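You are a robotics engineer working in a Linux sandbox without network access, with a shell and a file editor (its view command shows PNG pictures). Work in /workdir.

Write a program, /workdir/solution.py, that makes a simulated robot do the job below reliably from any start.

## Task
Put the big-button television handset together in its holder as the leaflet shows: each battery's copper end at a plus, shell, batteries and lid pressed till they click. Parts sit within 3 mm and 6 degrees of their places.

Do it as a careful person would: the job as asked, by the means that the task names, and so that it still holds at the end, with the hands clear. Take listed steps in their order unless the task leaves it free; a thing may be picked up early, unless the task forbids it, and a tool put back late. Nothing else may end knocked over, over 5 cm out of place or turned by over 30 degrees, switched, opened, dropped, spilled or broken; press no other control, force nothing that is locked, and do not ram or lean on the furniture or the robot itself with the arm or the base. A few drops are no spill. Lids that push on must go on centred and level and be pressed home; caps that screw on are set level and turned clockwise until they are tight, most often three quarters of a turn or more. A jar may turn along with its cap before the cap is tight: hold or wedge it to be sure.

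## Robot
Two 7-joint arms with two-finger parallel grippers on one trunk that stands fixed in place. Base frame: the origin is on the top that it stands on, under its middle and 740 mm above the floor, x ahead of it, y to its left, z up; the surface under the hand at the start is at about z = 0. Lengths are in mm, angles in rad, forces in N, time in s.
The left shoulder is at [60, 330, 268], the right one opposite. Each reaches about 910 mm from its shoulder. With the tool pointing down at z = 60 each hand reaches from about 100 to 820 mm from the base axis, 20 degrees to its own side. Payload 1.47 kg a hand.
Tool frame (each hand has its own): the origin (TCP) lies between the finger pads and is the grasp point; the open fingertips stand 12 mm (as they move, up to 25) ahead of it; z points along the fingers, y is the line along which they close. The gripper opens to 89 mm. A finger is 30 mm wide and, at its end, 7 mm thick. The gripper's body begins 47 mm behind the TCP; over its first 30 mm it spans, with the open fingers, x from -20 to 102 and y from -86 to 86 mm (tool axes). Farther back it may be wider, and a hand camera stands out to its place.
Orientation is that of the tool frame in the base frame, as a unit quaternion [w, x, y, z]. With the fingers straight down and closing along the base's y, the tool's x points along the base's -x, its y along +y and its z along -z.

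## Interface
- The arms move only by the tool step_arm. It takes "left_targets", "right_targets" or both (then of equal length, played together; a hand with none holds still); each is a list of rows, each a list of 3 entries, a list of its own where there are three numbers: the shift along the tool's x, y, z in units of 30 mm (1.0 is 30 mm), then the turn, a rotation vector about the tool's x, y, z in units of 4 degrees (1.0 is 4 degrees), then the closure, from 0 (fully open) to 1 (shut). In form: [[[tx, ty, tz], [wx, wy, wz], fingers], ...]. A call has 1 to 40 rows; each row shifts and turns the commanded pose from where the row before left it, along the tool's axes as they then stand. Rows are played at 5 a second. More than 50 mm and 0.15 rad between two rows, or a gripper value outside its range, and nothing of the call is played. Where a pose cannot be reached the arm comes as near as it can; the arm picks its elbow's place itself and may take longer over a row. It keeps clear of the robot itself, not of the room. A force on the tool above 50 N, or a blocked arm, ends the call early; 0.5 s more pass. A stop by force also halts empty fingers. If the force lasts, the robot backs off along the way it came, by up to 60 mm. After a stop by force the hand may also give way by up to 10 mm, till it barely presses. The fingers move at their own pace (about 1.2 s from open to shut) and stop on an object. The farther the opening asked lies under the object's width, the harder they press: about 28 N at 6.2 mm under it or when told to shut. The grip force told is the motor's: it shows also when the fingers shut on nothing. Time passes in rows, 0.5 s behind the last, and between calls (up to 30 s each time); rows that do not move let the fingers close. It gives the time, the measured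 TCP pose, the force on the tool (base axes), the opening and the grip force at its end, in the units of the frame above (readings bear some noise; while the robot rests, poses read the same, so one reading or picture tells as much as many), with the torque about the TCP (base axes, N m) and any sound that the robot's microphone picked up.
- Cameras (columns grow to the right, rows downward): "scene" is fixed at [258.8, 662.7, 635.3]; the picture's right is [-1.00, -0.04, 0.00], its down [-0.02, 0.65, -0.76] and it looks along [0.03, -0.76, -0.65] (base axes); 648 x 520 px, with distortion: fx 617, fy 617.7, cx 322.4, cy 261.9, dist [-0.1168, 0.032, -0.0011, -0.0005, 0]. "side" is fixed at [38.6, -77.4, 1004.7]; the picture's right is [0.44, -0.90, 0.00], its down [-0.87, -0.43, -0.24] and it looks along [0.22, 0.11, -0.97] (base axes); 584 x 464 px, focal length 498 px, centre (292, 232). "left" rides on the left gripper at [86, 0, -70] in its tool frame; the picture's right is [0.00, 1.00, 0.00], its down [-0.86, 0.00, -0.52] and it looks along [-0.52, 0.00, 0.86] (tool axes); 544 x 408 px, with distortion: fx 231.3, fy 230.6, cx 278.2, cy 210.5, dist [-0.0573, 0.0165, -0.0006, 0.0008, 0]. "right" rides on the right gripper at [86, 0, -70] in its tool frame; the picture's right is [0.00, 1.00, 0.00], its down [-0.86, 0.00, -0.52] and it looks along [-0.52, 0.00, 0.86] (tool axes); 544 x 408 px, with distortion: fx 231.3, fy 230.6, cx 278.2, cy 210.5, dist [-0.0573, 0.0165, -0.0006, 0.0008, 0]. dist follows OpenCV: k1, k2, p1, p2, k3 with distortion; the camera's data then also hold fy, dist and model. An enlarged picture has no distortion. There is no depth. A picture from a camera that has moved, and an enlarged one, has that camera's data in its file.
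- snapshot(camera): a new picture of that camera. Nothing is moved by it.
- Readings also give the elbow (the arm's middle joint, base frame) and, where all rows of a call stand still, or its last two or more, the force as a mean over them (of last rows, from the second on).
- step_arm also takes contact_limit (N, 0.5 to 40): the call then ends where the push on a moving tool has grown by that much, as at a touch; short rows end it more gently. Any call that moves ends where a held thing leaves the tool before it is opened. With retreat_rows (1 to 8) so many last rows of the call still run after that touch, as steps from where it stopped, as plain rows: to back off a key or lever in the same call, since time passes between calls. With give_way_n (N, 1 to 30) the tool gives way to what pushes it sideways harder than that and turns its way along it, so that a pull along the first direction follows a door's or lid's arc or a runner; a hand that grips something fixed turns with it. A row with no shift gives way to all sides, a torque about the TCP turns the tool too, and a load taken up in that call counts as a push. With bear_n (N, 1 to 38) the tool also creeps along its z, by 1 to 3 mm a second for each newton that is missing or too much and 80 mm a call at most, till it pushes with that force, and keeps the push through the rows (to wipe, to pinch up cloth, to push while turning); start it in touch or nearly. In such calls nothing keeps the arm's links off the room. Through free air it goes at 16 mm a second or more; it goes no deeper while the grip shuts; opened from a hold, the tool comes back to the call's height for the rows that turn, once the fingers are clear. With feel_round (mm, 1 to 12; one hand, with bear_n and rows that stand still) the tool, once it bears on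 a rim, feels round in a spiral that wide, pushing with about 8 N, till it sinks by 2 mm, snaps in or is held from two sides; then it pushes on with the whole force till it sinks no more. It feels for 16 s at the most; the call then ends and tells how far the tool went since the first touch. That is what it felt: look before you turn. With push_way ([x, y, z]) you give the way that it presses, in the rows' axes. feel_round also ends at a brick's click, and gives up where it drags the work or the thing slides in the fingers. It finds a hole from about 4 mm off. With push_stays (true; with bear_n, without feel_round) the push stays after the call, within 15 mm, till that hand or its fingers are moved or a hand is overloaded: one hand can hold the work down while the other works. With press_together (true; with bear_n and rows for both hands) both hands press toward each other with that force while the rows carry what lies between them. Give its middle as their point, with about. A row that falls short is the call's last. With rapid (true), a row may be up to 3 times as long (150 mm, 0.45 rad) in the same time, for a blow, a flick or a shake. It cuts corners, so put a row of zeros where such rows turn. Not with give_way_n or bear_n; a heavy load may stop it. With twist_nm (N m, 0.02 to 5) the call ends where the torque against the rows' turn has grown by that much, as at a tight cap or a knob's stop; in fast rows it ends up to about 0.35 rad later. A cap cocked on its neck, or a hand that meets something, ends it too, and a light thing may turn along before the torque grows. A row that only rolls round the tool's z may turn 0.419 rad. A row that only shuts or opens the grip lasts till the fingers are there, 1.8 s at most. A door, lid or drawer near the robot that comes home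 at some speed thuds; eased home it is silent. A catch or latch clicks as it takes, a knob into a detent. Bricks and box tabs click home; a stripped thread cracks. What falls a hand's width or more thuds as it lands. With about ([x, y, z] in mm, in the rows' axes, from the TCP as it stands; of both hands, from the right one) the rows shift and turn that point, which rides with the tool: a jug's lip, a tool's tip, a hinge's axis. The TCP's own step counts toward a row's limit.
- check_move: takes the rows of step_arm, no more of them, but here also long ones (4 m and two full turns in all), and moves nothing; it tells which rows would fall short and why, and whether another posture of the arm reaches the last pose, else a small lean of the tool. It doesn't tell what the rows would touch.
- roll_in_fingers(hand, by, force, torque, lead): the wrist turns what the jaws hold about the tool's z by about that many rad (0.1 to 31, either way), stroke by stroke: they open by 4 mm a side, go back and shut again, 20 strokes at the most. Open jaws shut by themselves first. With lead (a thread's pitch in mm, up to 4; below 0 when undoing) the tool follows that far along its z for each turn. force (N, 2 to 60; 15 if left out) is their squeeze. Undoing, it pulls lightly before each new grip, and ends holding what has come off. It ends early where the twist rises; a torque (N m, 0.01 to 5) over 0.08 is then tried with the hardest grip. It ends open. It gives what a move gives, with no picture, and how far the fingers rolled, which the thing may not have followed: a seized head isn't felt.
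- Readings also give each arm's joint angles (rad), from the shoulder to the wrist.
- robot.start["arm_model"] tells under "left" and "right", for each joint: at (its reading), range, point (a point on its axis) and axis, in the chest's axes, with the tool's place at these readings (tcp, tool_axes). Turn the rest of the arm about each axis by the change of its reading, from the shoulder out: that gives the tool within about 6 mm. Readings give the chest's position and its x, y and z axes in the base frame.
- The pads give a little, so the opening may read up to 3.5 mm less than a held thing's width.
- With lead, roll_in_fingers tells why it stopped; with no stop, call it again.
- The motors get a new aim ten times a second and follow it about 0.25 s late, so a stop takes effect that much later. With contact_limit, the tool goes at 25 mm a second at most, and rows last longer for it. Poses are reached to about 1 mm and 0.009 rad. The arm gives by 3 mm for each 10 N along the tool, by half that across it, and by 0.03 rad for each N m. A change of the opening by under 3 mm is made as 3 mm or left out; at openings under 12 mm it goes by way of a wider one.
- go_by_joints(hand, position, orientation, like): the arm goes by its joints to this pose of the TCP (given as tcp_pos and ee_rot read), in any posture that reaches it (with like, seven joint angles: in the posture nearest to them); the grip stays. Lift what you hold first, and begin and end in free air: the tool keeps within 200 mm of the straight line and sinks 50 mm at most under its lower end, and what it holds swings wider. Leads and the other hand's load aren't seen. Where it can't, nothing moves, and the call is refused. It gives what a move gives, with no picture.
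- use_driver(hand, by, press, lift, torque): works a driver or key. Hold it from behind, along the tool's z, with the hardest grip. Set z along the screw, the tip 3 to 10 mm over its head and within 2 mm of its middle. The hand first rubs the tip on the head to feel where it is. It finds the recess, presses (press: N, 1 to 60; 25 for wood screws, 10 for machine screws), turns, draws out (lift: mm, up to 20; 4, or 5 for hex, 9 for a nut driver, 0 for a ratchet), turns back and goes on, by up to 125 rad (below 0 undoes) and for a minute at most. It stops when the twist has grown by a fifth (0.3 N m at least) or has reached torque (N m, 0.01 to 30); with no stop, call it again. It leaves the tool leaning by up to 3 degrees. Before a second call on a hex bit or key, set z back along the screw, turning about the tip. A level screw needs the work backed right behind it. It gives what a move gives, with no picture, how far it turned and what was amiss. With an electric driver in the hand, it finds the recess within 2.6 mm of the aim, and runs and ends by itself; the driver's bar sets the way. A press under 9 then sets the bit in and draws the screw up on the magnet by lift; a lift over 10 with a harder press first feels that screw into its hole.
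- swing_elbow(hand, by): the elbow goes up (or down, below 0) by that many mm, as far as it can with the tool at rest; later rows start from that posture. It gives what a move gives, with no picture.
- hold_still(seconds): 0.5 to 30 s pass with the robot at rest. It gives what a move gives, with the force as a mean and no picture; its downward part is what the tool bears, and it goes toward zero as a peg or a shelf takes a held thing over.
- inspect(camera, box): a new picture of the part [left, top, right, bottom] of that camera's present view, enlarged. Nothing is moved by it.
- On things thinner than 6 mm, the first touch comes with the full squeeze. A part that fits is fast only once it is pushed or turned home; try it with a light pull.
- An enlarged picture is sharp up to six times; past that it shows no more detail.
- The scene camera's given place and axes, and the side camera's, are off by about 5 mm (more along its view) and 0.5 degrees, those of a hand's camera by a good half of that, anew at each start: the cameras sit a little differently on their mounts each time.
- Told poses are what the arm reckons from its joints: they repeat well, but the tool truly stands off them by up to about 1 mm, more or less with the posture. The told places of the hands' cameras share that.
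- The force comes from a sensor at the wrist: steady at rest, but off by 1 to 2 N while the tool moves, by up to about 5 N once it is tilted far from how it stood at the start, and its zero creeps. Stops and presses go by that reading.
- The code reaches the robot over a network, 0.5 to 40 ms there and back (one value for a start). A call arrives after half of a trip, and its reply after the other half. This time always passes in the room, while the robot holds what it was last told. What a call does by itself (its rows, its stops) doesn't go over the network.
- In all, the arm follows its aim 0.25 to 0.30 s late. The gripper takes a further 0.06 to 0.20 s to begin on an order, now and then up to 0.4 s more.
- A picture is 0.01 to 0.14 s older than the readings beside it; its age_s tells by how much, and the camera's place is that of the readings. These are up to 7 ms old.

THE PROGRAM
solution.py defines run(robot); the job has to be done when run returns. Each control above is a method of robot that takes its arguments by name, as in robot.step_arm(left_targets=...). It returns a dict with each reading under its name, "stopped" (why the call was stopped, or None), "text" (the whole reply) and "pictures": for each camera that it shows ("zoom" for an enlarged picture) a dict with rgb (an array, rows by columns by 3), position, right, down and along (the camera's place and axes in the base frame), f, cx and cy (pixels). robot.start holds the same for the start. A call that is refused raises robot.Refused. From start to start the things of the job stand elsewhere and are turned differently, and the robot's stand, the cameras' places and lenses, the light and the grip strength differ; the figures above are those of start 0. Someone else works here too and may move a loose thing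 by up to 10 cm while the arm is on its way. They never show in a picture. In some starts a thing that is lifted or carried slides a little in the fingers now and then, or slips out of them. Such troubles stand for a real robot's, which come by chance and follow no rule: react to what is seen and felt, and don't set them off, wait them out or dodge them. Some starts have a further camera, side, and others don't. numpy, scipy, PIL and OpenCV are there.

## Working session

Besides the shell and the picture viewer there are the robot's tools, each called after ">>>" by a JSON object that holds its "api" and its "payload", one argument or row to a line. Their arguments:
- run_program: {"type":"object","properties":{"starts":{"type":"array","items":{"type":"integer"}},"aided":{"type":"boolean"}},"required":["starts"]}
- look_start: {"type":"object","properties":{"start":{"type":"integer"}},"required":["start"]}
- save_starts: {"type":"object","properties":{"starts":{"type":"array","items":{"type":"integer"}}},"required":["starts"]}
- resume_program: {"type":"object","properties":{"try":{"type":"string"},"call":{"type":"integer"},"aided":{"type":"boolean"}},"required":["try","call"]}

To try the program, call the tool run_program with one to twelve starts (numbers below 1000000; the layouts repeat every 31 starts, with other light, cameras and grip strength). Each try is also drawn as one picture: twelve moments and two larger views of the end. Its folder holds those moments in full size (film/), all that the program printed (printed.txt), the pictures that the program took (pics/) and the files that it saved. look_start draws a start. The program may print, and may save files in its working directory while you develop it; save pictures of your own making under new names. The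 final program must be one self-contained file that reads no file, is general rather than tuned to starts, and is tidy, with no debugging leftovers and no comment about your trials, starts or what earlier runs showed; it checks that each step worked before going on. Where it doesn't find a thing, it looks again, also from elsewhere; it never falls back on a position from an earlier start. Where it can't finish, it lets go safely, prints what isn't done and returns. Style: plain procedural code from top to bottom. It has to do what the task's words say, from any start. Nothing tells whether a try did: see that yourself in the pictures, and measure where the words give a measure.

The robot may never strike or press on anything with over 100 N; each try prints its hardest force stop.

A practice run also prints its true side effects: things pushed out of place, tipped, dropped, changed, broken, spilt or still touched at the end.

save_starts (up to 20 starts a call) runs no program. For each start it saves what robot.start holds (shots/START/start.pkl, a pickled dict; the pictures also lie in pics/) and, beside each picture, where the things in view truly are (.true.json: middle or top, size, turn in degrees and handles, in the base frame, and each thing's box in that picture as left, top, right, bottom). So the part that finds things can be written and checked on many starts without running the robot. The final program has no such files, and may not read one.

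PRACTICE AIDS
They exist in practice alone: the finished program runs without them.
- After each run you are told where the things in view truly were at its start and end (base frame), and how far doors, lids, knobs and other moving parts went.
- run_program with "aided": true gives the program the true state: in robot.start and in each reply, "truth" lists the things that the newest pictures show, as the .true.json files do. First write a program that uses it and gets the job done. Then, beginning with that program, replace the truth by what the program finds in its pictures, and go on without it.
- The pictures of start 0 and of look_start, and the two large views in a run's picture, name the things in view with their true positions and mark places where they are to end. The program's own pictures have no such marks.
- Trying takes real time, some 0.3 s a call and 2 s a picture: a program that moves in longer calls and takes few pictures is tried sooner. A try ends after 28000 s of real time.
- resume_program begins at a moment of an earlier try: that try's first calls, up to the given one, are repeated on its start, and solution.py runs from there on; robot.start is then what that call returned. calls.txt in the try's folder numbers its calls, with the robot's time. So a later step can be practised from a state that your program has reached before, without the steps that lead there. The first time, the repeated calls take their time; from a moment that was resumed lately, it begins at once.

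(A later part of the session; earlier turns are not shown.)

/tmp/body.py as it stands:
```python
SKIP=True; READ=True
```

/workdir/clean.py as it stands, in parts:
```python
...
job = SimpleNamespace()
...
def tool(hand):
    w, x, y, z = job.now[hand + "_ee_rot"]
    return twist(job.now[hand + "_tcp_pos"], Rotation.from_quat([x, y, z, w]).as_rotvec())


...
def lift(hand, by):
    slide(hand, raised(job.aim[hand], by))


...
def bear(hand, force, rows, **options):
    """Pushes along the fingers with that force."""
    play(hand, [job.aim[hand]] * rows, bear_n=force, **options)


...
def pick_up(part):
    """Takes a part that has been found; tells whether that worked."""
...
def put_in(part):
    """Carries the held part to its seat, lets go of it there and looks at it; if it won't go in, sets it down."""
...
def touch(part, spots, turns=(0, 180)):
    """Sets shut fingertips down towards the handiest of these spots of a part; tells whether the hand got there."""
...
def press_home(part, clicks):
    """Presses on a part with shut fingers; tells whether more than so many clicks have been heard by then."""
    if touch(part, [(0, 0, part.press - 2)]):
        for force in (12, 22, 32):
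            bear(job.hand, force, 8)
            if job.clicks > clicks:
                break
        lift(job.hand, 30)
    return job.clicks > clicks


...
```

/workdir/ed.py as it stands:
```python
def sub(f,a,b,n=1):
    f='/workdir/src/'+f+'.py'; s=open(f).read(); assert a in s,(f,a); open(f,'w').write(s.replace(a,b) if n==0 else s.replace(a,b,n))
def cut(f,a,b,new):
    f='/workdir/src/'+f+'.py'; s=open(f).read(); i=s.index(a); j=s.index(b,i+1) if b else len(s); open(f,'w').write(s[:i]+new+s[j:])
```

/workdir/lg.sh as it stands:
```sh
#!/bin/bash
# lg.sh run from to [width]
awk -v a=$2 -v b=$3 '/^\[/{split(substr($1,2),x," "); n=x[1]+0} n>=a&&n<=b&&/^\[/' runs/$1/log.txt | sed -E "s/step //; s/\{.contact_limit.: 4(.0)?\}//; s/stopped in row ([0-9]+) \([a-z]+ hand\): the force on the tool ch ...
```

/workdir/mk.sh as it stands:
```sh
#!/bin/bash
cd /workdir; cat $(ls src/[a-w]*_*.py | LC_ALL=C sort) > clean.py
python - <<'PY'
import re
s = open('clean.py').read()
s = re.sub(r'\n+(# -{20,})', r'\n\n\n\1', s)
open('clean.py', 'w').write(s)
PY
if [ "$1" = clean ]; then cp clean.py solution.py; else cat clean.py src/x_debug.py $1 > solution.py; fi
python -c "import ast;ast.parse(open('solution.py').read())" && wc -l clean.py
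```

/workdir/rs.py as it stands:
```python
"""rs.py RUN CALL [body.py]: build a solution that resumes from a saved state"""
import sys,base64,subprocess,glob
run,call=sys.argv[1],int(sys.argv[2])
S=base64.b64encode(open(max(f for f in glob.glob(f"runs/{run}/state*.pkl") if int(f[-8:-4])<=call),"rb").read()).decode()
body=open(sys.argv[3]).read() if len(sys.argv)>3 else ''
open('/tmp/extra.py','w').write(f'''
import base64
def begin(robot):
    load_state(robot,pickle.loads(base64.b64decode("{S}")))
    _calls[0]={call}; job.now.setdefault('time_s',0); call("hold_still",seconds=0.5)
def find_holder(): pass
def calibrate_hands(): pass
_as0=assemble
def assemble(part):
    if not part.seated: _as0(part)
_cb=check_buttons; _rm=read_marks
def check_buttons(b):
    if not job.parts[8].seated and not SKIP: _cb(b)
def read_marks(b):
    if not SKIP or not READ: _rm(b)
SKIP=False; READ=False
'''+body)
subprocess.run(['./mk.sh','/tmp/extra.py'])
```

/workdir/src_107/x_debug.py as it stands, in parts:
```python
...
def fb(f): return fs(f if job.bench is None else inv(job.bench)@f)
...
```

>>> {"api": "run_program", "payload": {
  "starts": [274,267,269,181,14,270,273,276]
}}

```text
start 274: the program ran to its end; ended at 149 s after 126 calls; force stops 0; side effects: none; picture: runs/113_start274/film.png
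truly, at the start (base frame, mm): round button middle [402.0, 153.0, 8.0], turned 38.0 degrees; rocker button middle [167.0, 239.0, 8.0], turned -95.0 degrees; rocker button middle [327.0, 254.0, 8.0], turned -82.0 degrees; big round button middle [204.0, 100.0, 8.0], turned -124.0 degrees; square button middle [448.0, 249.0, 8.0], turned -33.0 degrees; square button middle [108.0, 128.0, 8.0], turned -53.0 degrees; square button middle [250.0, 203.0, 8.0], turned -8.0 degrees; square button middle [326.0, 198.0, 8.0], turned -122.0 degrees; circuit board middle [409.0, 6.0, 17.0], turned -89.0 degrees; handset back shell middle [125.0, -56.0, 10.0], turned -98.0 degrees; copper-ended battery middle [211.0, -236.0, 5.0], turned 133.0 degrees; copper-ended battery middle [340.0, -163.0, 13.0], turned -80.0 degrees; battery lid middle [389.0, -162.0, 18.0], turned -82.0 degrees; battery rest middle [340.0, -168.0, 9.0], turned -82.0 degrees; router middle [524.0, -288.0, 80.0], turned -90.0 degrees; handset leaflet middle [569.0, 6.0, 133.0], turned -88.0 degrees
truly, at the end (base frame, mm): round button middle [317.0, -63.0, 19.0], turned 1.0 degrees; rocker button middle [167.0, 239.0, 8.0], turned -95.0 degrees; rocker button middle [327.0, 254.0, 8.0], turned -82.0 degrees; big round button middle [204.0, 100.0, 8.0], turned -124.0 degrees; square button middle [448.0, 249.0, 8.0], turned -33.0 degrees; square button middle [108.0, 128.0, 8.0], turned -53.0 degrees; square button middle [250.0, 203.0, 8.0], turned -8.0 degrees; square button middle [326.0, 198.0, 8.0], turned -122.0 degrees; circuit board middle [306.0, 10.0, 32.0], turned -90.0 degrees; handset back shell middle [306.0, 10.0, 33.0], turned -90.0 degrees; copper-ended battery middle [211.0,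 -236.0, 5.0], turned 133.0 degrees; copper-ended battery middle [340.0, -163.0, 13.0], turned -80.0 degrees; battery lid middle [389.0, -162.0, 18.0], turned -82.0 degrees; handset front shell middle [306.0, 10.0, 24.0], turned -90.0 degrees; ribbed rest middle [409.0, 6.0, 6.0], turned -89.0 degrees; battery rest middle [340.0, -168.0, 9.0], turned -82.0 degrees
placed at 1.7

start 267: the program ran to its end; ended at 120 s after 113 calls; force stops 0; side effects: none; picture: runs/113_start267/film.png
truly, at the start (base frame, mm): round button middle [388.0, 195.0, 8.0], turned -53.0 degrees; rocker button middle [150.0, 103.0, 8.0], turned 3.0 degrees; rocker button middle [389.0, 262.0, 8.0], turned -43.0 degrees; big round button middle [247.0, 79.0, 8.0], turned 121.0 degrees; square button middle [483.0, 163.0, 8.0], turned -81.0 degrees; square button middle [270.0, 159.0, 8.0], turned -160.0 degrees; square button middle [430.0, 144.0, 8.0], turned 132.0 degrees; square button middle [358.0, 114.0, 8.0], turned -68.0 degrees; circuit board middle [463.0, 11.0, 17.0], turned -96.0 degrees; handset back shell middle [175.0, -55.0, 10.0], turned 29.0 degrees; copper-ended battery middle [397.0, -307.0, 5.0], turned -39.0 degrees; copper-ended battery middle [232.0, -218.0, 13.0], turned -87.0 degrees; battery lid middle [297.0, -215.0, 18.0], turned -87.0 degrees; handset front shell middle [355.0, -40.0, 24.0], turned -90.0 degrees; battery rest middle [247.0, -217.0, 9.0], turned -87.0 degrees; ribbed rest middle [463.0, 11.0, 6.0], turned -96.0 degrees
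truly, at the end (base frame, mm): round button middle [367.0, -112.0, 19.0], turned -89.0 degrees; rocker button middle [150.0, 103.0, 8.0], turned 3.0 degrees; rocker button middle [389.0, 262.0, 8.0], turned -43.0 degrees; big round button middle [247.0, 79.0, 8.0], turned 121.0 degrees; square button middle [483.0, 163.0, 8.0], turned -81.0 degrees; square button middle [270.0, 159.0, 8.0], turned -160.0 degrees; square button middle [430.0, 144.0, 8.0], turned 132.0 degrees; square button middle [358.0, 114.0, 8.0], turned -68.0 degrees; circuit board middle [355.0, -39.0, 32.0], turned -90.0 degrees; handset back shell middle [355.0, -39.0, 33.0], turned -90.0 degrees; copper-ended battery middle [397.0, -307.0, 5.0], turned -39.0 degrees; copper-ended battery middle [232.0, -218.0, 13.0], turned -87.0 degrees; battery lid middle [297.0, -215.0, 18.0], turned -87.0 degrees; handset front shell middle [355.0, -39.0, 24.0], turned -90.0 degrees; ribbed rest middle [463.0, 11.0, 6.0], turned -96.0 degrees; battery rest middle [247.0, -217.0, 9.0], turned -87.0 degrees
placed at 0.8

start 269: the program ran to its end; ended at 213 s after 166 calls; force stops 0; side effects: none; picture: runs/113_start269/film.png
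truly, at the start (base frame, mm): round button middle [454.0, -21.0, 8.0], turned -100.0 degrees; rocker button middle [266.0, 64.0, 8.0], turned 147.0 degrees; rocker button middle [404.0, 88.0, 8.0], turned -94.0 degrees; big round button middle [214.0, -81.0, 8.0], turned -115.0 degrees; square button middle [425.0, 140.0, 8.0], turned -21.0 degrees; square button middle [302.0, -19.0, 8.0], turned 80.0 degrees; square button middle [318.0, 127.0, 8.0], turned 105.0 degrees; square button middle [393.0, 44.0, 8.0], turned 27.0 degrees; circuit board middle [443.0, -169.0, 17.0], turned -90.0 degrees; handset back shell middle [135.0, -149.0, 10.0], turned -3.0 degrees; copper-ended battery middle [220.0, -331.0, 5.0], turned 61.0 degrees; copper-ended battery middle [334.0, -288.0, 13.0], turned 156.0 degrees; battery lid middle [405.0, -325.0, 18.0], turned -90.0 degrees; network plug middle [410.0, -623.0, 7.0], turned -90.0 degrees; handset leaflet middle [604.0, -52.0, 133.0], turned -90.0 degrees; video lead middle [293.0, -505.0, 3.0]
truly, at the end (base frame, mm): round button middle [366.0, -214.0, 19.0], turned -92.0 degrees; rocker button middle [266.0, 64.0, 8.0], turned 147.0 degrees; rocker button middle [404.0, 88.0, 8.0], turned -94.0 degrees; big round button middle [214.0, -76.0, 8.0], turned -115.0 degrees; square button middle [425.0, 140.0, 8.0], turned -21.0 degrees; square button middle [302.0, -19.0, 8.0], turned 80.0 degrees; square button middle [318.0, 127.0, 8.0], turned 105.0 degrees; square button middle [393.0, 44.0, 8.0], turned 27.0 degrees; circuit board middle [355.0, -141.0, 32.0], turned -90.0 degrees; handset back shell middle [355.0, -140.0, 33.0], turned -90.0 degrees; copper-ended battery middle [220.0, -331.0, 5.0], turned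 61.0 degrees; copper-ended battery middle [334.0, -288.0, 13.0], turned 156.0 degrees; battery lid middle [405.0, -325.0, 18.0], turned -90.0 degrees; handset front shell middle [355.0, -140.0, 24.0], turned -90.0 degrees; ribbed rest middle [443.0, -169.0, 6.0], turned -90.0 degrees; battery rest middle [355.0, -325.0, 9.0], turned -90.0 degrees
placed at -1.7

start 181: the program ran to its end; ended at 120 s after 116 calls; force stops 0; side effects: none; picture: runs/113_start181/film.png
truly, at the start (base frame, mm): round button middle [402.0, 153.0, 8.0], turned 38.0 degrees; rocker button middle [167.0, 239.0, 8.0], turned -95.0 degrees; rocker button middle [327.0, 254.0, 8.0], turned -82.0 degrees; big round button middle [204.0, 100.0, 8.0], turned -124.0 degrees; square button middle [448.0, 249.0, 8.0], turned -33.0 degrees; square button middle [108.0, 128.0, 8.0], turned -53.0 degrees; square button middle [250.0, 203.0, 8.0], turned -8.0 degrees; square button middle [326.0, 198.0, 8.0], turned -122.0 degrees; circuit board middle [409.0, 6.0, 17.0], turned -89.0 degrees; handset back shell middle [125.0, -56.0, 10.0], turned -98.0 degrees; copper-ended battery middle [211.0, -236.0, 5.0], turned 133.0 degrees; copper-ended battery middle [340.0, -163.0, 13.0], turned -80.0 degrees; battery lid middle [389.0, -162.0, 18.0], turned -82.0 degrees; handset leaflet middle [569.0, 6.0, 133.0], turned -88.0 degrees; battery rest middle [340.0, -168.0, 9.0], turned -82.0 degrees; router middle [524.0, -288.0, 80.0], turned -90.0 degrees
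truly, at the end (base frame, mm): round button middle [316.0, -63.0, 19.0], turned -1.0 degrees; rocker button middle [167.0, 239.0, 8.0], turned -95.0 degrees; rocker button middle [327.0, 254.0, 8.0], turned -82.0 degrees; big round button middle [204.0, 100.0, 8.0], turned -124.0 degrees; square button middle [448.0, 249.0, 8.0], turned -33.0 degrees; square button middle [108.0, 128.0, 8.0], turned -53.0 degrees; square button middle [250.0, 203.0, 8.0], turned -8.0 degrees; square button middle [326.0, 198.0, 8.0], turned -122.0 degrees; circuit board middle [306.0, 9.0, 32.0], turned -90.0 degrees; handset back shell middle [306.0, 10.0, 33.0], turned -90.0 degrees; copper-ended battery middle [211.0, -236.0, 5.0], turned 133.0 degrees; copper-ended battery middle [340.0, -163.0, 13.0], turned -80.0 degrees; battery lid middle [389.0, -162.0, 18.0], turned -82.0 degrees; handset front shell middle [306.0, 10.0, 24.0], turned -90.0 degrees; ribbed rest middle [409.0, 6.0, 6.0], turned -89.0 degrees; battery rest middle [340.0, -168.0, 9.0], turned -82.0 degrees
placed at -0.2

start 14: the program ran to its end; ended at 134 s after 128 calls; force stops 0; side effects: none; picture: runs/113_start14/film.png
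truly, at the start (base frame, mm): round button middle [339.0, 78.0, 8.0], turned -100.0 degrees; rocker button middle [73.0, -13.0, 8.0], turned 102.0 degrees; rocker button middle [378.0, 99.0, 8.0], turned 108.0 degrees; big round button middle [282.0, 107.0, 8.0], turned -55.0 degrees; square button middle [519.0, 143.0, 8.0], turned 141.0 degrees; square button middle [228.0, -56.0, 8.0], turned 175.0 degrees; square button middle [172.0, 63.0, 8.0], turned -81.0 degrees; square button middle [402.0, 40.0, 8.0], turned -172.0 degrees; circuit board middle [419.0, -149.0, 17.0], turned -90.0 degrees; handset back shell middle [69.0, -108.0, 10.0], turned 4.0 degrees; copper-ended battery middle [201.0, -258.0, 13.0], turned 61.0 degrees; copper-ended battery middle [176.0, -343.0, 5.0], turned -27.0 degrees; battery lid middle [332.0, -259.0, 18.0], turned -83.0 degrees; router middle [524.0, -388.0, 80.0], turned -90.0 degrees; handset leaflet middle [570.0, -110.0, 133.0], turned -94.0 degrees; video plug middle [358.0, -403.0, 6.0], turned -90.0 degrees
truly, at the end (base frame, mm): round button middle [317.0, -162.0, 19.0], turned -90.0 degrees; rocker button middle [73.0, -13.0, 8.0], turned 102.0 degrees; rocker button middle [378.0, 99.0, 8.0], turned 108.0 degrees; big round button middle [282.0, 107.0, 8.0], turned -55.0 degrees; square button middle [519.0, 143.0, 8.0], turned 141.0 degrees; square button middle [228.0, -56.0, 8.0], turned 175.0 degrees; square button middle [172.0, 63.0, 8.0], turned -81.0 degrees; square button middle [402.0, 40.0, 8.0], turned -172.0 degrees; circuit board middle [306.0, -90.0, 32.0], turned -90.0 degrees; handset back shell middle [306.0, -89.0, 33.0], turned -90.0 degrees; copper-ended battery middle [201.0, -258.0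, 13.0], turned 61.0 degrees; copper-ended battery middle [176.0, -343.0, 5.0], turned -27.0 degrees; battery lid middle [332.0, -259.0, 18.0], turned -83.0 degrees; handset front shell middle [306.0, -89.0, 24.0], turned -90.0 degrees; ribbed rest middle [419.0, -149.0, 6.0], turned -90.0 degrees; battery rest middle [282.0, -265.0, 9.0], turned -83.0 degrees
placed at -0.3

start 270: the program ran to its end; ended at 102 s after 104 calls; force stops 0; side effects: none; picture: runs/113_start270/film.png
truly, at the start (base frame, mm): round button middle [573.0, -196.0, 8.0], turned 111.0 degrees; rocker button middle [402.0, -174.0, 8.0], turned 77.0 degrees; rocker button middle [472.0, -197.0, 8.0], turned 162.0 degrees; big round button middle [449.0, -286.0, 8.0], turned 46.0 degrees; square button middle [525.0, -154.0, 8.0], turned -2.0 degrees; square button middle [373.0, -340.0, 8.0], turned -51.0 degrees; square button middle [367.0, -221.0, 8.0], turned -139.0 degrees; square button middle [544.0, -232.0, 8.0], turned 42.0 degrees; circuit board middle [668.0, -300.0, 17.0], turned -48.0 degrees; handset back shell middle [459.0, -531.0, 10.0], turned -36.0 degrees; copper-ended battery middle [613.0, -609.0, 13.0], turned -50.0 degrees; copper-ended battery middle [687.0, -620.0, 5.0], turned 41.0 degrees; battery lid middle [697.0, -538.0, 18.0], turned -50.0 degrees; handset front shell middle [598.0, -378.0, 24.0], turned -45.0 degrees; battery rest middle [658.0, -570.0, 9.0], turned -50.0 degrees
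truly, at the end (base frame, mm): round button middle [658.0, -422.0, 19.0], turned 53.0 degrees; rocker button middle [402.0, -174.0, 8.0], turned 77.0 degrees; rocker button middle [472.0, -197.0, 8.0], turned 162.0 degrees; big round button middle [449.0, -286.0, 8.0], turned 46.0 degrees; square button middle [525.0, -154.0, 8.0], turned -2.0 degrees; square button middle [373.0, -340.0, 8.0], turned -51.0 degrees; square button middle [367.0, -221.0, 8.0], turned -139.0 degrees; square button middle [544.0, -232.0, 8.0], turned 42.0 degrees; circuit board middle [599.0, -378.0, 32.0], turned -45.0 degrees; handset back shell middle [598.0, -378.0, 33.0], turned -45.0 degrees; copper-ended battery middle [613.0, -609.0, 13.0], turned -50.0 degrees; copper-ended battery middle [687.0, -620.0, 5.0], turned 41.0 degrees; battery lid middle [697.0, -538.0, 18.0], turned -50.0 degrees; handset front shell middle [598.0, -378.0, 24.0], turned -45.0 degrees; ribbed rest middle [668.0, -300.0, 6.0], turned -48.0 degrees; battery rest middle [658.0, -570.0, 9.0], turned -50.0 degrees
placed at 0.6

start 273: the program ran to its end; ended at 120 s after 119 calls; force stops 0; side effects: none; picture: runs/113_start273/film.png
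truly, at the start (base frame, mm): round button middle [444.0, 104.0, 8.0], turned -113.0 degrees; rocker button middle [122.0, 183.0, 8.0], turned 1.0 degrees; rocker button middle [374.0, 172.0, 8.0], turned -13.0 degrees; big round button middle [325.0, 127.0, 8.0], turned -170.0 degrees; square button middle [432.0, 142.0, 8.0], turned 76.0 degrees; square button middle [254.0, 158.0, 8.0], turned -115.0 degrees; square button middle [365.0, 213.0, 8.0], turned -109.0 degrees; square button middle [380.0, 117.0, 8.0], turned 121.0 degrees; circuit board middle [453.0, -29.0, 17.0], turned -91.0 degrees; handset back shell middle [181.0, -35.0, 10.0], turned -100.0 degrees; copper-ended battery middle [145.0, -236.0, 5.0], turned 80.0 degrees; copper-ended battery middle [246.0, -321.0, 5.0], turned 130.0 degrees; battery lid middle [362.0, -222.0, 18.0], turned -92.0 degrees; handset front shell middle [355.0, -40.0, 24.0], turned -90.0 degrees; battery rest middle [312.0, -221.0, 9.0], turned -92.0 degrees; handset leaflet middle [615.0, -55.0, 133.0], turned -93.0 degrees
truly, at the end (base frame, mm): round button middle [367.0, -113.0, 19.0], turned -90.0 degrees; rocker button middle [122.0, 183.0, 8.0], turned 1.0 degrees; rocker button middle [374.0, 172.0, 8.0], turned -13.0 degrees; big round button middle [325.0, 127.0, 8.0], turned -170.0 degrees; square button middle [432.0, 142.0, 8.0], turned 76.0 degrees; square button middle [254.0, 158.0, 8.0], turned -115.0 degrees; square button middle [365.0, 213.0, 8.0], turned -109.0 degrees; square button middle [380.0, 117.0, 8.0], turned 121.0 degrees; circuit board middle [356.0, -40.0, 32.0], turned -90.0 degrees; handset back shell middle [356.0, -40.0, 33.0], turned -90.0 degrees; copper-ended battery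 middle [145.0, -236.0, 5.0], turned 80.0 degrees; copper-ended battery middle [246.0, -321.0, 5.0], turned 130.0 degrees; battery lid middle [362.0, -222.0, 18.0], turned -92.0 degrees; handset front shell middle [356.0, -40.0, 24.0], turned -90.0 degrees; ribbed rest middle [453.0, -29.0, 6.0], turned -91.0 degrees; battery rest middle [312.0, -221.0, 9.0], turned -92.0 degrees
placed at 0.5

start 276: the program ran to its end; ended at 121 s after 114 calls; force stops 0; side effects: none; picture: runs/113_start276/film.png
truly, at the start (base frame, mm): round button middle [410.0, 190.0, 8.0], turned -91.0 degrees; rocker button middle [237.0, 174.0, 8.0], turned 32.0 degrees; rocker button middle [450.0, 93.0, 8.0], turned 32.0 degrees; big round button middle [280.0, 98.0, 8.0], turned -116.0 degrees; square button middle [457.0, 155.0, 8.0], turned 117.0 degrees; square button middle [130.0, 109.0, 8.0], turned 18.0 degrees; square button middle [424.0, 225.0, 8.0], turned -91.0 degrees; square button middle [385.0, 128.0, 8.0], turned -42.0 degrees; circuit board middle [445.0, -65.0, 17.0], turned -90.0 degrees; handset back shell middle [159.0, -18.0, 10.0], turned 56.0 degrees; copper-ended battery middle [256.0, -213.0, 13.0], turned -93.0 degrees; copper-ended battery middle [415.0, -292.0, 5.0], turned -140.0 degrees; battery lid middle [365.0, -218.0, 18.0], turned -93.0 degrees; handset leaflet middle [613.0, -44.0, 133.0], turned -93.0 degrees; ribbed rest middle [445.0, -65.0, 6.0], turned -90.0 degrees; handset front shell middle [355.0, -40.0, 24.0], turned -90.0 degrees
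truly, at the end (base frame, mm): round button middle [366.0, -112.0, 19.0], turned -89.0 degrees; rocker button middle [237.0, 174.0, 8.0], turned 32.0 degrees; rocker button middle [450.0, 93.0, 8.0], turned 32.0 degrees; big round button middle [280.0, 98.0, 8.0], turned -116.0 degrees; square button middle [457.0, 155.0, 8.0], turned 117.0 degrees; square button middle [130.0, 109.0, 8.0], turned 18.0 degrees; square button middle [424.0, 225.0, 8.0], turned -91.0 degrees; square button middle [385.0, 128.0, 8.0], turned -42.0 degrees; circuit board middle [355.0, -39.0, 32.0], turned -90.0 degrees; handset back shell middle [355.0, -39.0, 33.0], turned -90.0 degrees; copper-ended battery middle [256.0, -213.0, 13.0], turned -93.0 degrees; copper-ended battery middle [415.0, -292.0, 5.0], turned -140.0 degrees; battery lid middle [365.0, -218.0, 18.0], turned -93.0 degrees; handset front shell middle [355.0, -39.0, 24.0], turned -90.0 degrees; ribbed rest middle [445.0, -65.0, 6.0], turned -90.0 degrees; battery rest middle [315.0, -216.0, 9.0], turned -93.0 degrees
placed at -0.4
```

```bash
cd /workdir && ./lg.sh 113_start270 55 104 190 | grep -v "^.*slid" ; echo; ./lg.sh 113_start276 66 114 190 | grep -v "fit#\|slid"
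```

```text
[55 43s] r creep/lower_in 5 (72.74,10.62,48.16 y-90.24 t0.1,0.0) F [-0.1 -0.2 0. ] o 7.9 J0.1,0.7,-0.3 
[58 46s] r set_opening/let_go/put_i 1 (72.96,10.69,49.56 y-90.24 t0.1,0.0) F [-0.1 -0.1 -0.2] o 15.5 J0.1,0.7,-0.3 
[60 48s] r go/hover 2 (72.53,10.83,81.16 y-89.88 t-0.2,-0.1) F [ 0.1 -0.4 0.1] o 31.7 J0.1,0.6,-0.3 
[61 48s] fit#40 seen_seated ROUND 0.92 (73.06,11.51,11.11 y-179.54 t-0.0,0.1) d (-0.07,-0.49,0.11 y0.49 t-0.0,0.1)
[61 48s] fit#41 seen_seated ROUND 0.93 (73.07,11.55,11.21 y-179.42 t-0.0,0.2) d (-0.01,-0.04,0.10 y0.13 t-0.0,0.1)
[62 48s] ==== plan circuit board right 0 (0, 0, 0) (-5.35,105.76,11.92 y-2.47 t-0.0,-0.0)
[63 52s] r go/hover 13 (-1.55,-0.75,91.06 y0.17 t-0.1,-0.1) F [-0.4 -0.2 0.1] o 59.7 J-0.0,0.4,-0.0 
[65 52s] fit#42 measure_base shell 0.79 (-0.04,0.36,0.02 y0.10 t0.0,-0.0) d (-0.03,0.30,0.02 y0.13 t0.0,-0.0)
[65 52s] fit#43 measure_base shell 0.79 (-0.04,0.36,0.02 y0.10 t0.0,-0.0) d (0.32,-0.05,0.02 y0.13 t0.0,-0.0)
[66 54s] r go/hover 5 (-7.53,106.30,75.16 y-2.45 t-0.0,-0.1) F [-0.2 -0.2 -0.4] o 35.6 J0.1,0.6,-0.0 
[68 54s] fit#44 locate BOARD 0.95 (-5.19,105.35,12.05 y-2.45 t0.1,0.0) d (0.18,-0.40,0.13 y0.02 t0.1,0.0)
[69 57s] r creep/grasp 14 (-7.88,105.52,40.26 y-2.45 t-0.0,-0.1) F [ 0.1 -0.1 0. ] o 29.7 J0.1,0.7,-0.0 
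[70 59s] r set_opening/holding/gras 1 (-7.88,105.52,40.26 y-2.45 t-0.0,-0.1) F [-0.4 -0.3 0.2] o 15.8 J0.1,0.7,-0.0 
[71 61s] r go/put_in 9 (-2.97,-0.32,66.06 y0.17 t-0.1,-0.1) F [-0.1 -0.1 -0.1] o 15.8 J-0.0,0.4,-0.0 
[73 61s] fit#45 sits_well BOARD 0.83 (-0.66,-0.26,37.85 y0.11 t0.2,-0.0) d (-0.43,0.09,0.00 y-0.06 t0.1,0.0)
[74 63s] r creep/lower_in 7 (-2.26,0.67,55.36 y0.17 t-0.0,-0.1) F [ 0.2 -0.5 0.6] o 15.8 J-0.0,0.5,-0.0 
[75 64s] r set_opening/let_go/put_i 1 (-2.48,0.74,54.26 y0.17 t-0.0,-0.1) F [-0.2 -0.2 -0.1] o 24.1 J-0.0,0.5,-0.0 
[77 66s] r go/hover 2 (-1.56,-0.32,90.76 y0.17 t-0.0,0.0) F [ 0. -0.4 -0.2] o 39.9 J-0.1,0.4,-0.0 
[79 66s] fit#46 seen_seated BOARD 0.95 (0.00,0.95,27.11 y0.09 t0.2,-0.0) d (0.05,0.59,0.08 y-0.01 t0.2,-0.0)
[80 66s] ==== plan back shell right 180 (0, 0, 0) (9.79,-205.91,-0.10 y8.79 t0.0,0.0)
[81 72s] r go/hover 24 (0.42,0.39,85.56 y-179.94 t-0.1,-0.2) F [ 0.2 -0.1 -0.2] o 60.1 J0.4,0.5,-0.6 
[83 72s] fit#47 measure_base shell 0.32 (-1.02,0.23,0.03 y0.06 t0.0,-0.0) d (-0.97,-0.12,0.00 y-0.04 t-0.0,-0.0)
[83 72s] fit#48 measure_base shell 0.32 (-1.02,0.23,0.03 y0.06 t0.0,-0.0) d (-0.27,-0.13,0.00 y-0.05 t-0.0,-0.0)
[84 73s] swin r straighten/go/hover 0 (0.71,0.25,85.66 y-179.83 t-0.0,-0.1) F [-0.1 -0.4 -0.1] o 60.1 J0.2,0.4,-0.4 {'hand': 'right', 'by': 300} 
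[85 75s] r go/hover 7 (9.88,-205.86,63.26 y-171.27 t-0.1,0.0) F [-0.2 -0.1 -0.1] o 75.9 J0.0,0.2,-0.5 
[87 75s] fit#49 locate BACK 0.88 (10.29,-205.34,-0.10 y8.84 t-0.0,-0.0) d (0.58,0.48,-0.00 y0.05 t-0.0,-0.0)
[88 79s] r creep/grasp 13 (10.30,-205.15,28.36 y-171.16 t-0.1,0.1) F [-0.2 -0.2 0.3] o 70.0 J-0.0,0.3,-0.4 
[89 80s] r set_opening/holding/gras 1 (10.37,-205.22,28.56 y-171.16 t-0.1,0.1) F [-0.2 -0.1 0. ] o 56.1 J-0.0,0.3,-0.4 
[90 84s] r go/put_in 14 (0.07,0.46,69.56 y-179.94 t0.1,-0.3) F [ 0.1 -0.2 -0.8] o 56.1 J0.2,0.5,-0.3 
[92 84s] fit#50 sits_well BACK 0.76 (-1.04,0.69,41.08 y0.16 t0.1,0.3) d (-1.17,0.09,-0.02 y0.10 t-0.0,-0.0)
[93 87s] r creep/lower_in 10 (1.48,0.60,53.06 y-179.83 t-0.0,-0.1) F [-0.4 0.3 1. ] o 56.1 J0.2,0.5,-0.3 TOUCH 10
[94 88s] r set_opening/let_go/put_i 1 (1.41,0.53,52.96 y-179.94 t-0.0,-0.1) F [-0.4 -0.3 0.1] o 64.4 J0.2,0.5,-0.3 
[96 90s] r go/hover 2 (0.07,0.18,86.16 y-179.83 t0.0,-0.3) F [-0.1 0. -0.3] o 80.5 J0.2,0.4,-0.3 
[98 90s] fit#51 seen_seated BACK 0.91 (0.19,0.49,23.41 y0.13 t-0.1,0.0) d (0.23,0.13,0.39 y0.02 t-0.1,0.0)
[99 92s] r set_opening/touch/press_ 1 (0.07,0.32,85.96 y-179.83 t0.0,-0.3) F [ 0. 0. -0.3] o 0.0 J0.2,0.4,-0.3 
[100 93s] r go/touch 3 (0.35,0.60,110.46 y-179.94 t-0.1,0.1) F [-0.2 -0.2 -0.3] o 0.0 J0.2,0.4,-0.4 
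[101 97s] r creep/touch/press_home 15 (0.35,0.60,68.46 y-179.94 t-0.1,0.1) F [-0.3 -0.2 0.7] o 0.0 J0.2,0.5,-0.3 TOUCH 15
[102 99s] r bear/press_home 8 (0.78,0.88,68.06 y-179.94 t-0.2,0.2) F [-7. 0.9 11.9] o 0.0 J0.2,0.5,-0.3 {'bear_n': 12} 
[103 101s] r bear/press_home 8 (0.85,0.67,66.96 y-179.94 t-0.2,0.2) F [-12.7 1.4 21.6] o 0.0 J0.2,0.5,-0.3 {'bear_n': 22} {'heard': 'snap'}

[66 61s] r creep/lower_in 5 (72.31,11.73,47.98 y-90.07 t0.2,-0.1) F [-0.2 -0.1 0.3] o 8.0 J0.5,0.0,0.1 
[68 63s] r set_opening/let_go/put_i 1 (72.31,12.03,49.08 y-90.07 t0.2,-0.1) F [0. 0. 0.] o 15.6 J0.5,0.0,0.1 
[70 66s] r go/hover 2 (73.21,10.93,80.78 y-89.61 t-0.3,-0.1) F [0.2 0.1 0. ] o 31.6 J0.5,-0.0,0.1 
[72 66s] ==== plan circuit board right 270 (0, 0, 0) (24.97,89.97,11.84 y0.22 t-0.0,-0.0)
[73 67s] r go/hover 3 (-3.01,-0.28,90.58 y-90.19 t0.0,0.2) F [ 0.1 -0.2 0. ] o 59.6 J0.6,0.0,0.2 
[76 69s] r go/hover 4 (23.01,89.79,75.48 y-89.50 t0.1,-0.2) F [0. 0. 0.1] o 39.6 J0.5,0.2,0.1 
[79 72s] r creep/grasp 13 (23.01,89.79,40.28 y-89.96 t0.1,-0.3) F [0.2 0.2 0.2] o 33.6 J0.5,0.3,0.1 
[80 74s] r set_opening/holding/gras 1 (23.11,89.69,40.38 y-89.96 t-0.1,-0.1) F [0.1 0. 0. ] o 20.0 J0.5,0.3,0.1 
[81 76s] r go/put_in 8 (-2.41,0.22,66.08 y-89.96 t-0.1,-0.1) F [0. 0.1 0. ] o 20.0 J0.6,0.1,0.2 
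[84 78s] r creep/lower_in 7 (-2.50,1.02,55.48 y-89.96 t-0.1,-0.1) F [0.1 0.4 0.7] o 20.0 J0.6,0.1,0.2 
[85 80s] r set_opening/let_go/put_i 1 (-2.10,1.02,54.48 y-89.96 t-0.1,-0.1) F [-0.1 0.2 0.2] o 28.0 J0.6,0.1,0.2 
[87 82s] r go/hover 2 (-3.11,-0.38,90.38 y-89.96 t0.0,-0.1) F [0.3 0.2 0. ] o 44.0 J0.6,0.0,0.2 
[90 82s] ==== plan back shell right 0 (0, 0, 0) (-21.85,-195.85,-0.23 y146.13 t0.1,-0.0)
[91 85s] r go/hover 13 (-0.51,-0.08,86.58 y0.25 t-0.2,0.1) F [0.1 0.2 0. ] o 60.0 J0.5,0.1,0.3 
[94 90s] r go/hover 21 (-21.25,-196.05,63.68 y146.23 t0.3,0.0) F [-0.2 0.4 -0.1] o 76.0 J0.9,-0.2,0.4 
[97 94s] r creep/grasp 13 (-22.35,-195.15,28.68 y146.23 t0.3,0.0) F [0.2 0.1 0.3] o 70.0 J0.9,-0.0,0.4 
[98 95s] r set_opening/holding/gras 1 (-22.45,-195.25,29.68 y146.23 t0.3,0.0) F [0.3 0.6 1.1] o 56.0 J0.9,-0.0,0.4 
[99 101s] r go/put_in 24 (0.09,0.12,70.28 y0.09 t0.1,0.2) F [ 0.1 0.1 -0.5] o 56.0 J0.5,0.1,0.3 
[102 103s] r creep/lower_in 10 (-0.40,0.32,56.48 y0.25 t0.1,0.2) F [ 0. 0.3 -0.2] o 56.0 J0.5,0.1,0.3 TOUCH 9
[103 105s] r bear/lower_in 5 (-0.60,0.52,53.78 y0.25 t0.2,0.1) F [0.1 0.1 3.9] o 56.0 J0.5,0.1,0.3 {'bear_n': 6} 
[104 106s] r set_opening/let_go/put_i 1 (-0.60,0.42,53.78 y0.25 t0.2,0.1) F [0.1 0.3 0. ] o 64.4 J0.5,0.1,0.3 
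[106 109s] r go/hover 2 (0.09,-0.08,86.18 y-0.24 t-0.2,-0.3) F [ 0. 0.2 -0.3] o 80.4 J0.5,0.1,0.3 
[109 111s] r set_opening/touch/press_ 1 (0.10,0.42,86.18 y-0.24 t-0.2,-0.3) F [ 0.1 0.2 -0.1] o 0.0 J0.5,0.1,0.3 
[110 112s] r go/touch 3 (0.59,-0.48,110.78 y0.09 t0.2,0.0) F [ 0.4 0.2 -0.3] o 0.0 J0.5,-0.0,0.3 
[111 116s] r creep/touch/press_home 15 (0.20,0.32,68.68 y0.09 t-0.3,0.3) F [ 0.1 -0.1 0.8] o 0.0 J0.5,0.1,0.3 TOUCH 15
[112 118s] r bear/press_home 8 (-0.10,0.82,68.18 y0.25 t-0.3,0.3) F [-4. -4.2 12.5] o 0.0 J0.5,0.1,0.3 {'bear_n': 12} 
[113 120s] r bear/press_home 8 (0.20,0.62,67.08 y0.25 t-0.3,0.3) F [-7.6 -7.7 21.8] o 0.0 J0.5,0.1,0.3 {'bear_n': 22} {'heard': 'snap'}
```

```bash
cd /workdir && ls runs/113_start270/state* && cat > stA.py <<'EOF'
QUIET=True
def _run(robot):
    begin(robot)
    back=job.back
    pick_up(back); put_in(back)
EOF
cat > stB.py <<'EOF'
QUIET=True
def _run(robot):
    begin(robot)
    assemble(job.back)
EOF
cat > stC.py <<'EOF'
QUIET=True
def press_home(part, clicks):
    if touch(part, [(0, 0, part.press - 2)]):
        for force in (12, 22, 32):
            bear(job.hand, force, 8, give_way_n=2)
            print(job.now[job.hand+'_force'], fb(tool(job.hand)))
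            if job.clicks > clicks:
                break
        lift(job.hand, 30)
    return job.clicks > clicks
def _run(robot):
    begin(robot)
    assemble(job.back)
EOF
python rs.py 113_start270 79 stB.py
```

```text
runs/113_start270/state0046.pkl
runs/113_start270/state0061.pkl
runs/113_start270/state0079.pkl
1400 clean.py
```

>>> {"api": "resume_program", "payload": {
  "try": "113_start270",
  "call": 79
}}

```text
start 270: the program ran to its end; ended at 103 s after 26 calls; force stops 0; side effects: none; picture: runs/114_start270/film.png
truly, at the start (base frame, mm): round button middle [573.0, -196.0, 8.0], turned 111.0 degrees; rocker button middle [402.0, -174.0, 8.0], turned 77.0 degrees; rocker button middle [472.0, -197.0, 8.0], turned 162.0 degrees; big round button middle [449.0, -286.0, 8.0], turned 46.0 degrees; square button middle [525.0, -154.0, 8.0], turned -2.0 degrees; square button middle [373.0, -340.0, 8.0], turned -51.0 degrees; square button middle [367.0, -221.0, 8.0], turned -139.0 degrees; square button middle [544.0, -232.0, 8.0], turned 42.0 degrees; circuit board middle [668.0, -300.0, 17.0], turned -48.0 degrees; handset back shell middle [459.0, -531.0, 10.0], turned -36.0 degrees; copper-ended battery middle [613.0, -609.0, 13.0], turned -50.0 degrees; copper-ended battery middle [687.0, -620.0, 5.0], turned 41.0 degrees; battery lid middle [697.0, -538.0, 18.0], turned -50.0 degrees; handset front shell middle [598.0, -378.0, 24.0], turned -45.0 degrees; battery rest middle [658.0, -570.0, 9.0], turned -50.0 degrees
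truly, at the end (base frame, mm): round button middle [658.0, -422.0, 19.0], turned 45.0 degrees; rocker button middle [402.0, -174.0, 8.0], turned 77.0 degrees; rocker button middle [472.0, -197.0, 8.0], turned 162.0 degrees; big round button middle [449.0, -286.0, 8.0], turned 46.0 degrees; square button middle [525.0, -154.0, 8.0], turned -2.0 degrees; square button middle [373.0, -340.0, 8.0], turned -51.0 degrees; square button middle [367.0, -221.0, 8.0], turned -139.0 degrees; square button middle [544.0, -232.0, 8.0], turned 42.0 degrees; circuit board middle [598.0, -378.0, 32.0], turned -45.0 degrees; handset back shell middle [598.0, -378.0, 33.0], turned -45.0 degrees; copper-ended battery middle [613.0, -609.0, 13.0], turned -50.0 degrees; copper-ended battery middle [687.0, -620.0, 5.0], turned 41.0 degrees; battery lid middle [697.0, -538.0, 18.0], turned -50.0 degrees; handset front shell middle [598.0, -378.0, 24.0], turned -45.0 degrees; ribbed rest middle [668.0, -300.0, 6.0], turned -48.0 degrees; battery rest middle [658.0, -570.0, 9.0], turned -50.0 degrees
```

```bash
cd /workdir && python rs.py 113_start270 79 stA.py
```

```text
1400 clean.py
```

>>> {"api": "resume_program", "payload": {
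  "try": "113_start270",
  "call": 79
}}

```text
start 270: the program ran to its end; ended at 91 s after 20 calls; force stops 0; side effects: none; picture: runs/115_start270/film.png
truly, at the start (base frame, mm): round button middle [573.0, -196.0, 8.0], turned 111.0 degrees; rocker button middle [402.0, -174.0, 8.0], turned 77.0 degrees; rocker button middle [472.0, -197.0, 8.0], turned 162.0 degrees; big round button middle [449.0, -286.0, 8.0], turned 46.0 degrees; square button middle [525.0, -154.0, 8.0], turned -2.0 degrees; square button middle [373.0, -340.0, 8.0], turned -51.0 degrees; square button middle [367.0, -221.0, 8.0], turned -139.0 degrees; square button middle [544.0, -232.0, 8.0], turned 42.0 degrees; circuit board middle [668.0, -300.0, 17.0], turned -48.0 degrees; handset back shell middle [459.0, -531.0, 10.0], turned -36.0 degrees; copper-ended battery middle [613.0, -609.0, 13.0], turned -50.0 degrees; copper-ended battery middle [687.0, -620.0, 5.0], turned 41.0 degrees; battery lid middle [697.0, -538.0, 18.0], turned -50.0 degrees; handset front shell middle [598.0, -378.0, 24.0], turned -45.0 degrees; battery rest middle [658.0, -570.0, 9.0], turned -50.0 degrees
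truly, at the end (base frame, mm): rocker button middle [402.0, -174.0, 8.0], turned 77.0 degrees; rocker button middle [472.0, -197.0, 8.0], turned 162.0 degrees; big round button middle [449.0, -286.0, 8.0], turned 46.0 degrees; square button middle [525.0, -154.0, 8.0], turned -2.0 degrees; square button middle [373.0, -340.0, 8.0], turned -51.0 degrees; square button middle [367.0, -221.0, 8.0], turned -139.0 degrees; square button middle [544.0, -232.0, 8.0], turned 42.0 degrees; circuit board middle [599.0, -378.0, 32.0], turned -45.0 degrees; handset back shell middle [599.0, -378.0, 34.0], turned -45.0 degrees; copper-ended battery middle [613.0, -609.0, 13.0], turned -50.0 degrees; copper-ended battery middle [687.0, -620.0, 5.0], turned 41.0 degrees; battery lid middle [697.0, -538.0, 18.0], turned -50.0 degrees; handset front shell middle [598.0, -378.0, 24.0], turned -45.0 degrees; ribbed rest middle [668.0, -300.0, 6.0], turned -48.0 degrees; battery rest middle [658.0, -570.0, 9.0], turned -50.0 degrees; handset leaflet middle [763.0, -170.0, 133.0], turned -44.0 degrees
```

```bash
cd /workdir && python rs.py 113_start270 79 stC.py
```

```text
1400 clean.py
```

>>> {"api": "resume_program", "payload": {
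  "try": "113_start270",
  "call": 79
}}

```text
start 270: the program ran to its end; ended at 103 s after 26 calls; force stops 0; side effects: none; picture: runs/116_start270/film.png
truly, at the start (base frame, mm): round button middle [573.0, -196.0, 8.0], turned 111.0 degrees; rocker button middle [402.0, -174.0, 8.0], turned 77.0 degrees; rocker button middle [472.0, -197.0, 8.0], turned 162.0 degrees; big round button middle [449.0, -286.0, 8.0], turned 46.0 degrees; square button middle [525.0, -154.0, 8.0], turned -2.0 degrees; square button middle [373.0, -340.0, 8.0], turned -51.0 degrees; square button middle [367.0, -221.0, 8.0], turned -139.0 degrees; square button middle [544.0, -232.0, 8.0], turned 42.0 degrees; circuit board middle [668.0, -300.0, 17.0], turned -48.0 degrees; handset back shell middle [459.0, -531.0, 10.0], turned -36.0 degrees; copper-ended battery middle [613.0, -609.0, 13.0], turned -50.0 degrees; copper-ended battery middle [687.0, -620.0, 5.0], turned 41.0 degrees; battery lid middle [697.0, -538.0, 18.0], turned -50.0 degrees; handset front shell middle [598.0, -378.0, 24.0], turned -45.0 degrees; battery rest middle [658.0, -570.0, 9.0], turned -50.0 degrees
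truly, at the end (base frame, mm): rocker button middle [402.0, -174.0, 8.0], turned 77.0 degrees; rocker button middle [472.0, -197.0, 8.0], turned 162.0 degrees; big round button middle [449.0, -286.0, 8.0], turned 46.0 degrees; square button middle [525.0, -154.0, 8.0], turned -2.0 degrees; square button middle [373.0, -340.0, 8.0], turned -51.0 degrees; square button middle [367.0, -221.0, 8.0], turned -139.0 degrees; square button middle [544.0, -232.0, 8.0], turned 42.0 degrees; circuit board middle [597.0, -378.0, 32.0], turned -45.0 degrees; handset back shell middle [597.0, -378.0, 33.0], turned -45.0 degrees; copper-ended battery middle [613.0, -609.0, 13.0], turned -50.0 degrees; copper-ended battery middle [687.0, -620.0, 5.0], turned 41.0 degrees; battery lid middle [697.0, -538.0, 18.0], turned -50.0 degrees; handset front shell middle [597.0, -378.0, 24.0], turned -45.0 degrees; ribbed rest middle [668.0, -300.0, 6.0], turned -48.0 degrees; battery rest middle [658.0, -570.0, 9.0], turned -50.0 degrees; handset leaflet middle [763.0, -170.0, 133.0], turned -44.0 degrees
[-1.5, -0.1, 12.0] (0.71,0.96,68.26 y-179.68 t0.3,-0.4)
[-2.6, 0.3, 21.4] (0.56,0.67,66.76 y-179.83 t0.1,-0.7)
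```

```bash
cd /workdir && python - <<'EOF'
from ed import *
sub('g_work','''            bear(job.hand, force, 8)
''','''            bear(job.hand, force, 8, give_way_n=2)
''')
EOF
grep -n "give_way_n" src/*.py; ./mk.sh q.py
```

```text
src/g_work.py:337:            bear(job.hand, force, 8, give_way_n=2)
src/g_work.py:365:        play(job.hand, [start] * 5 + line(start, shift @ start, 3), bear_n=4, give_way_n=8)
1400 clean.py
```

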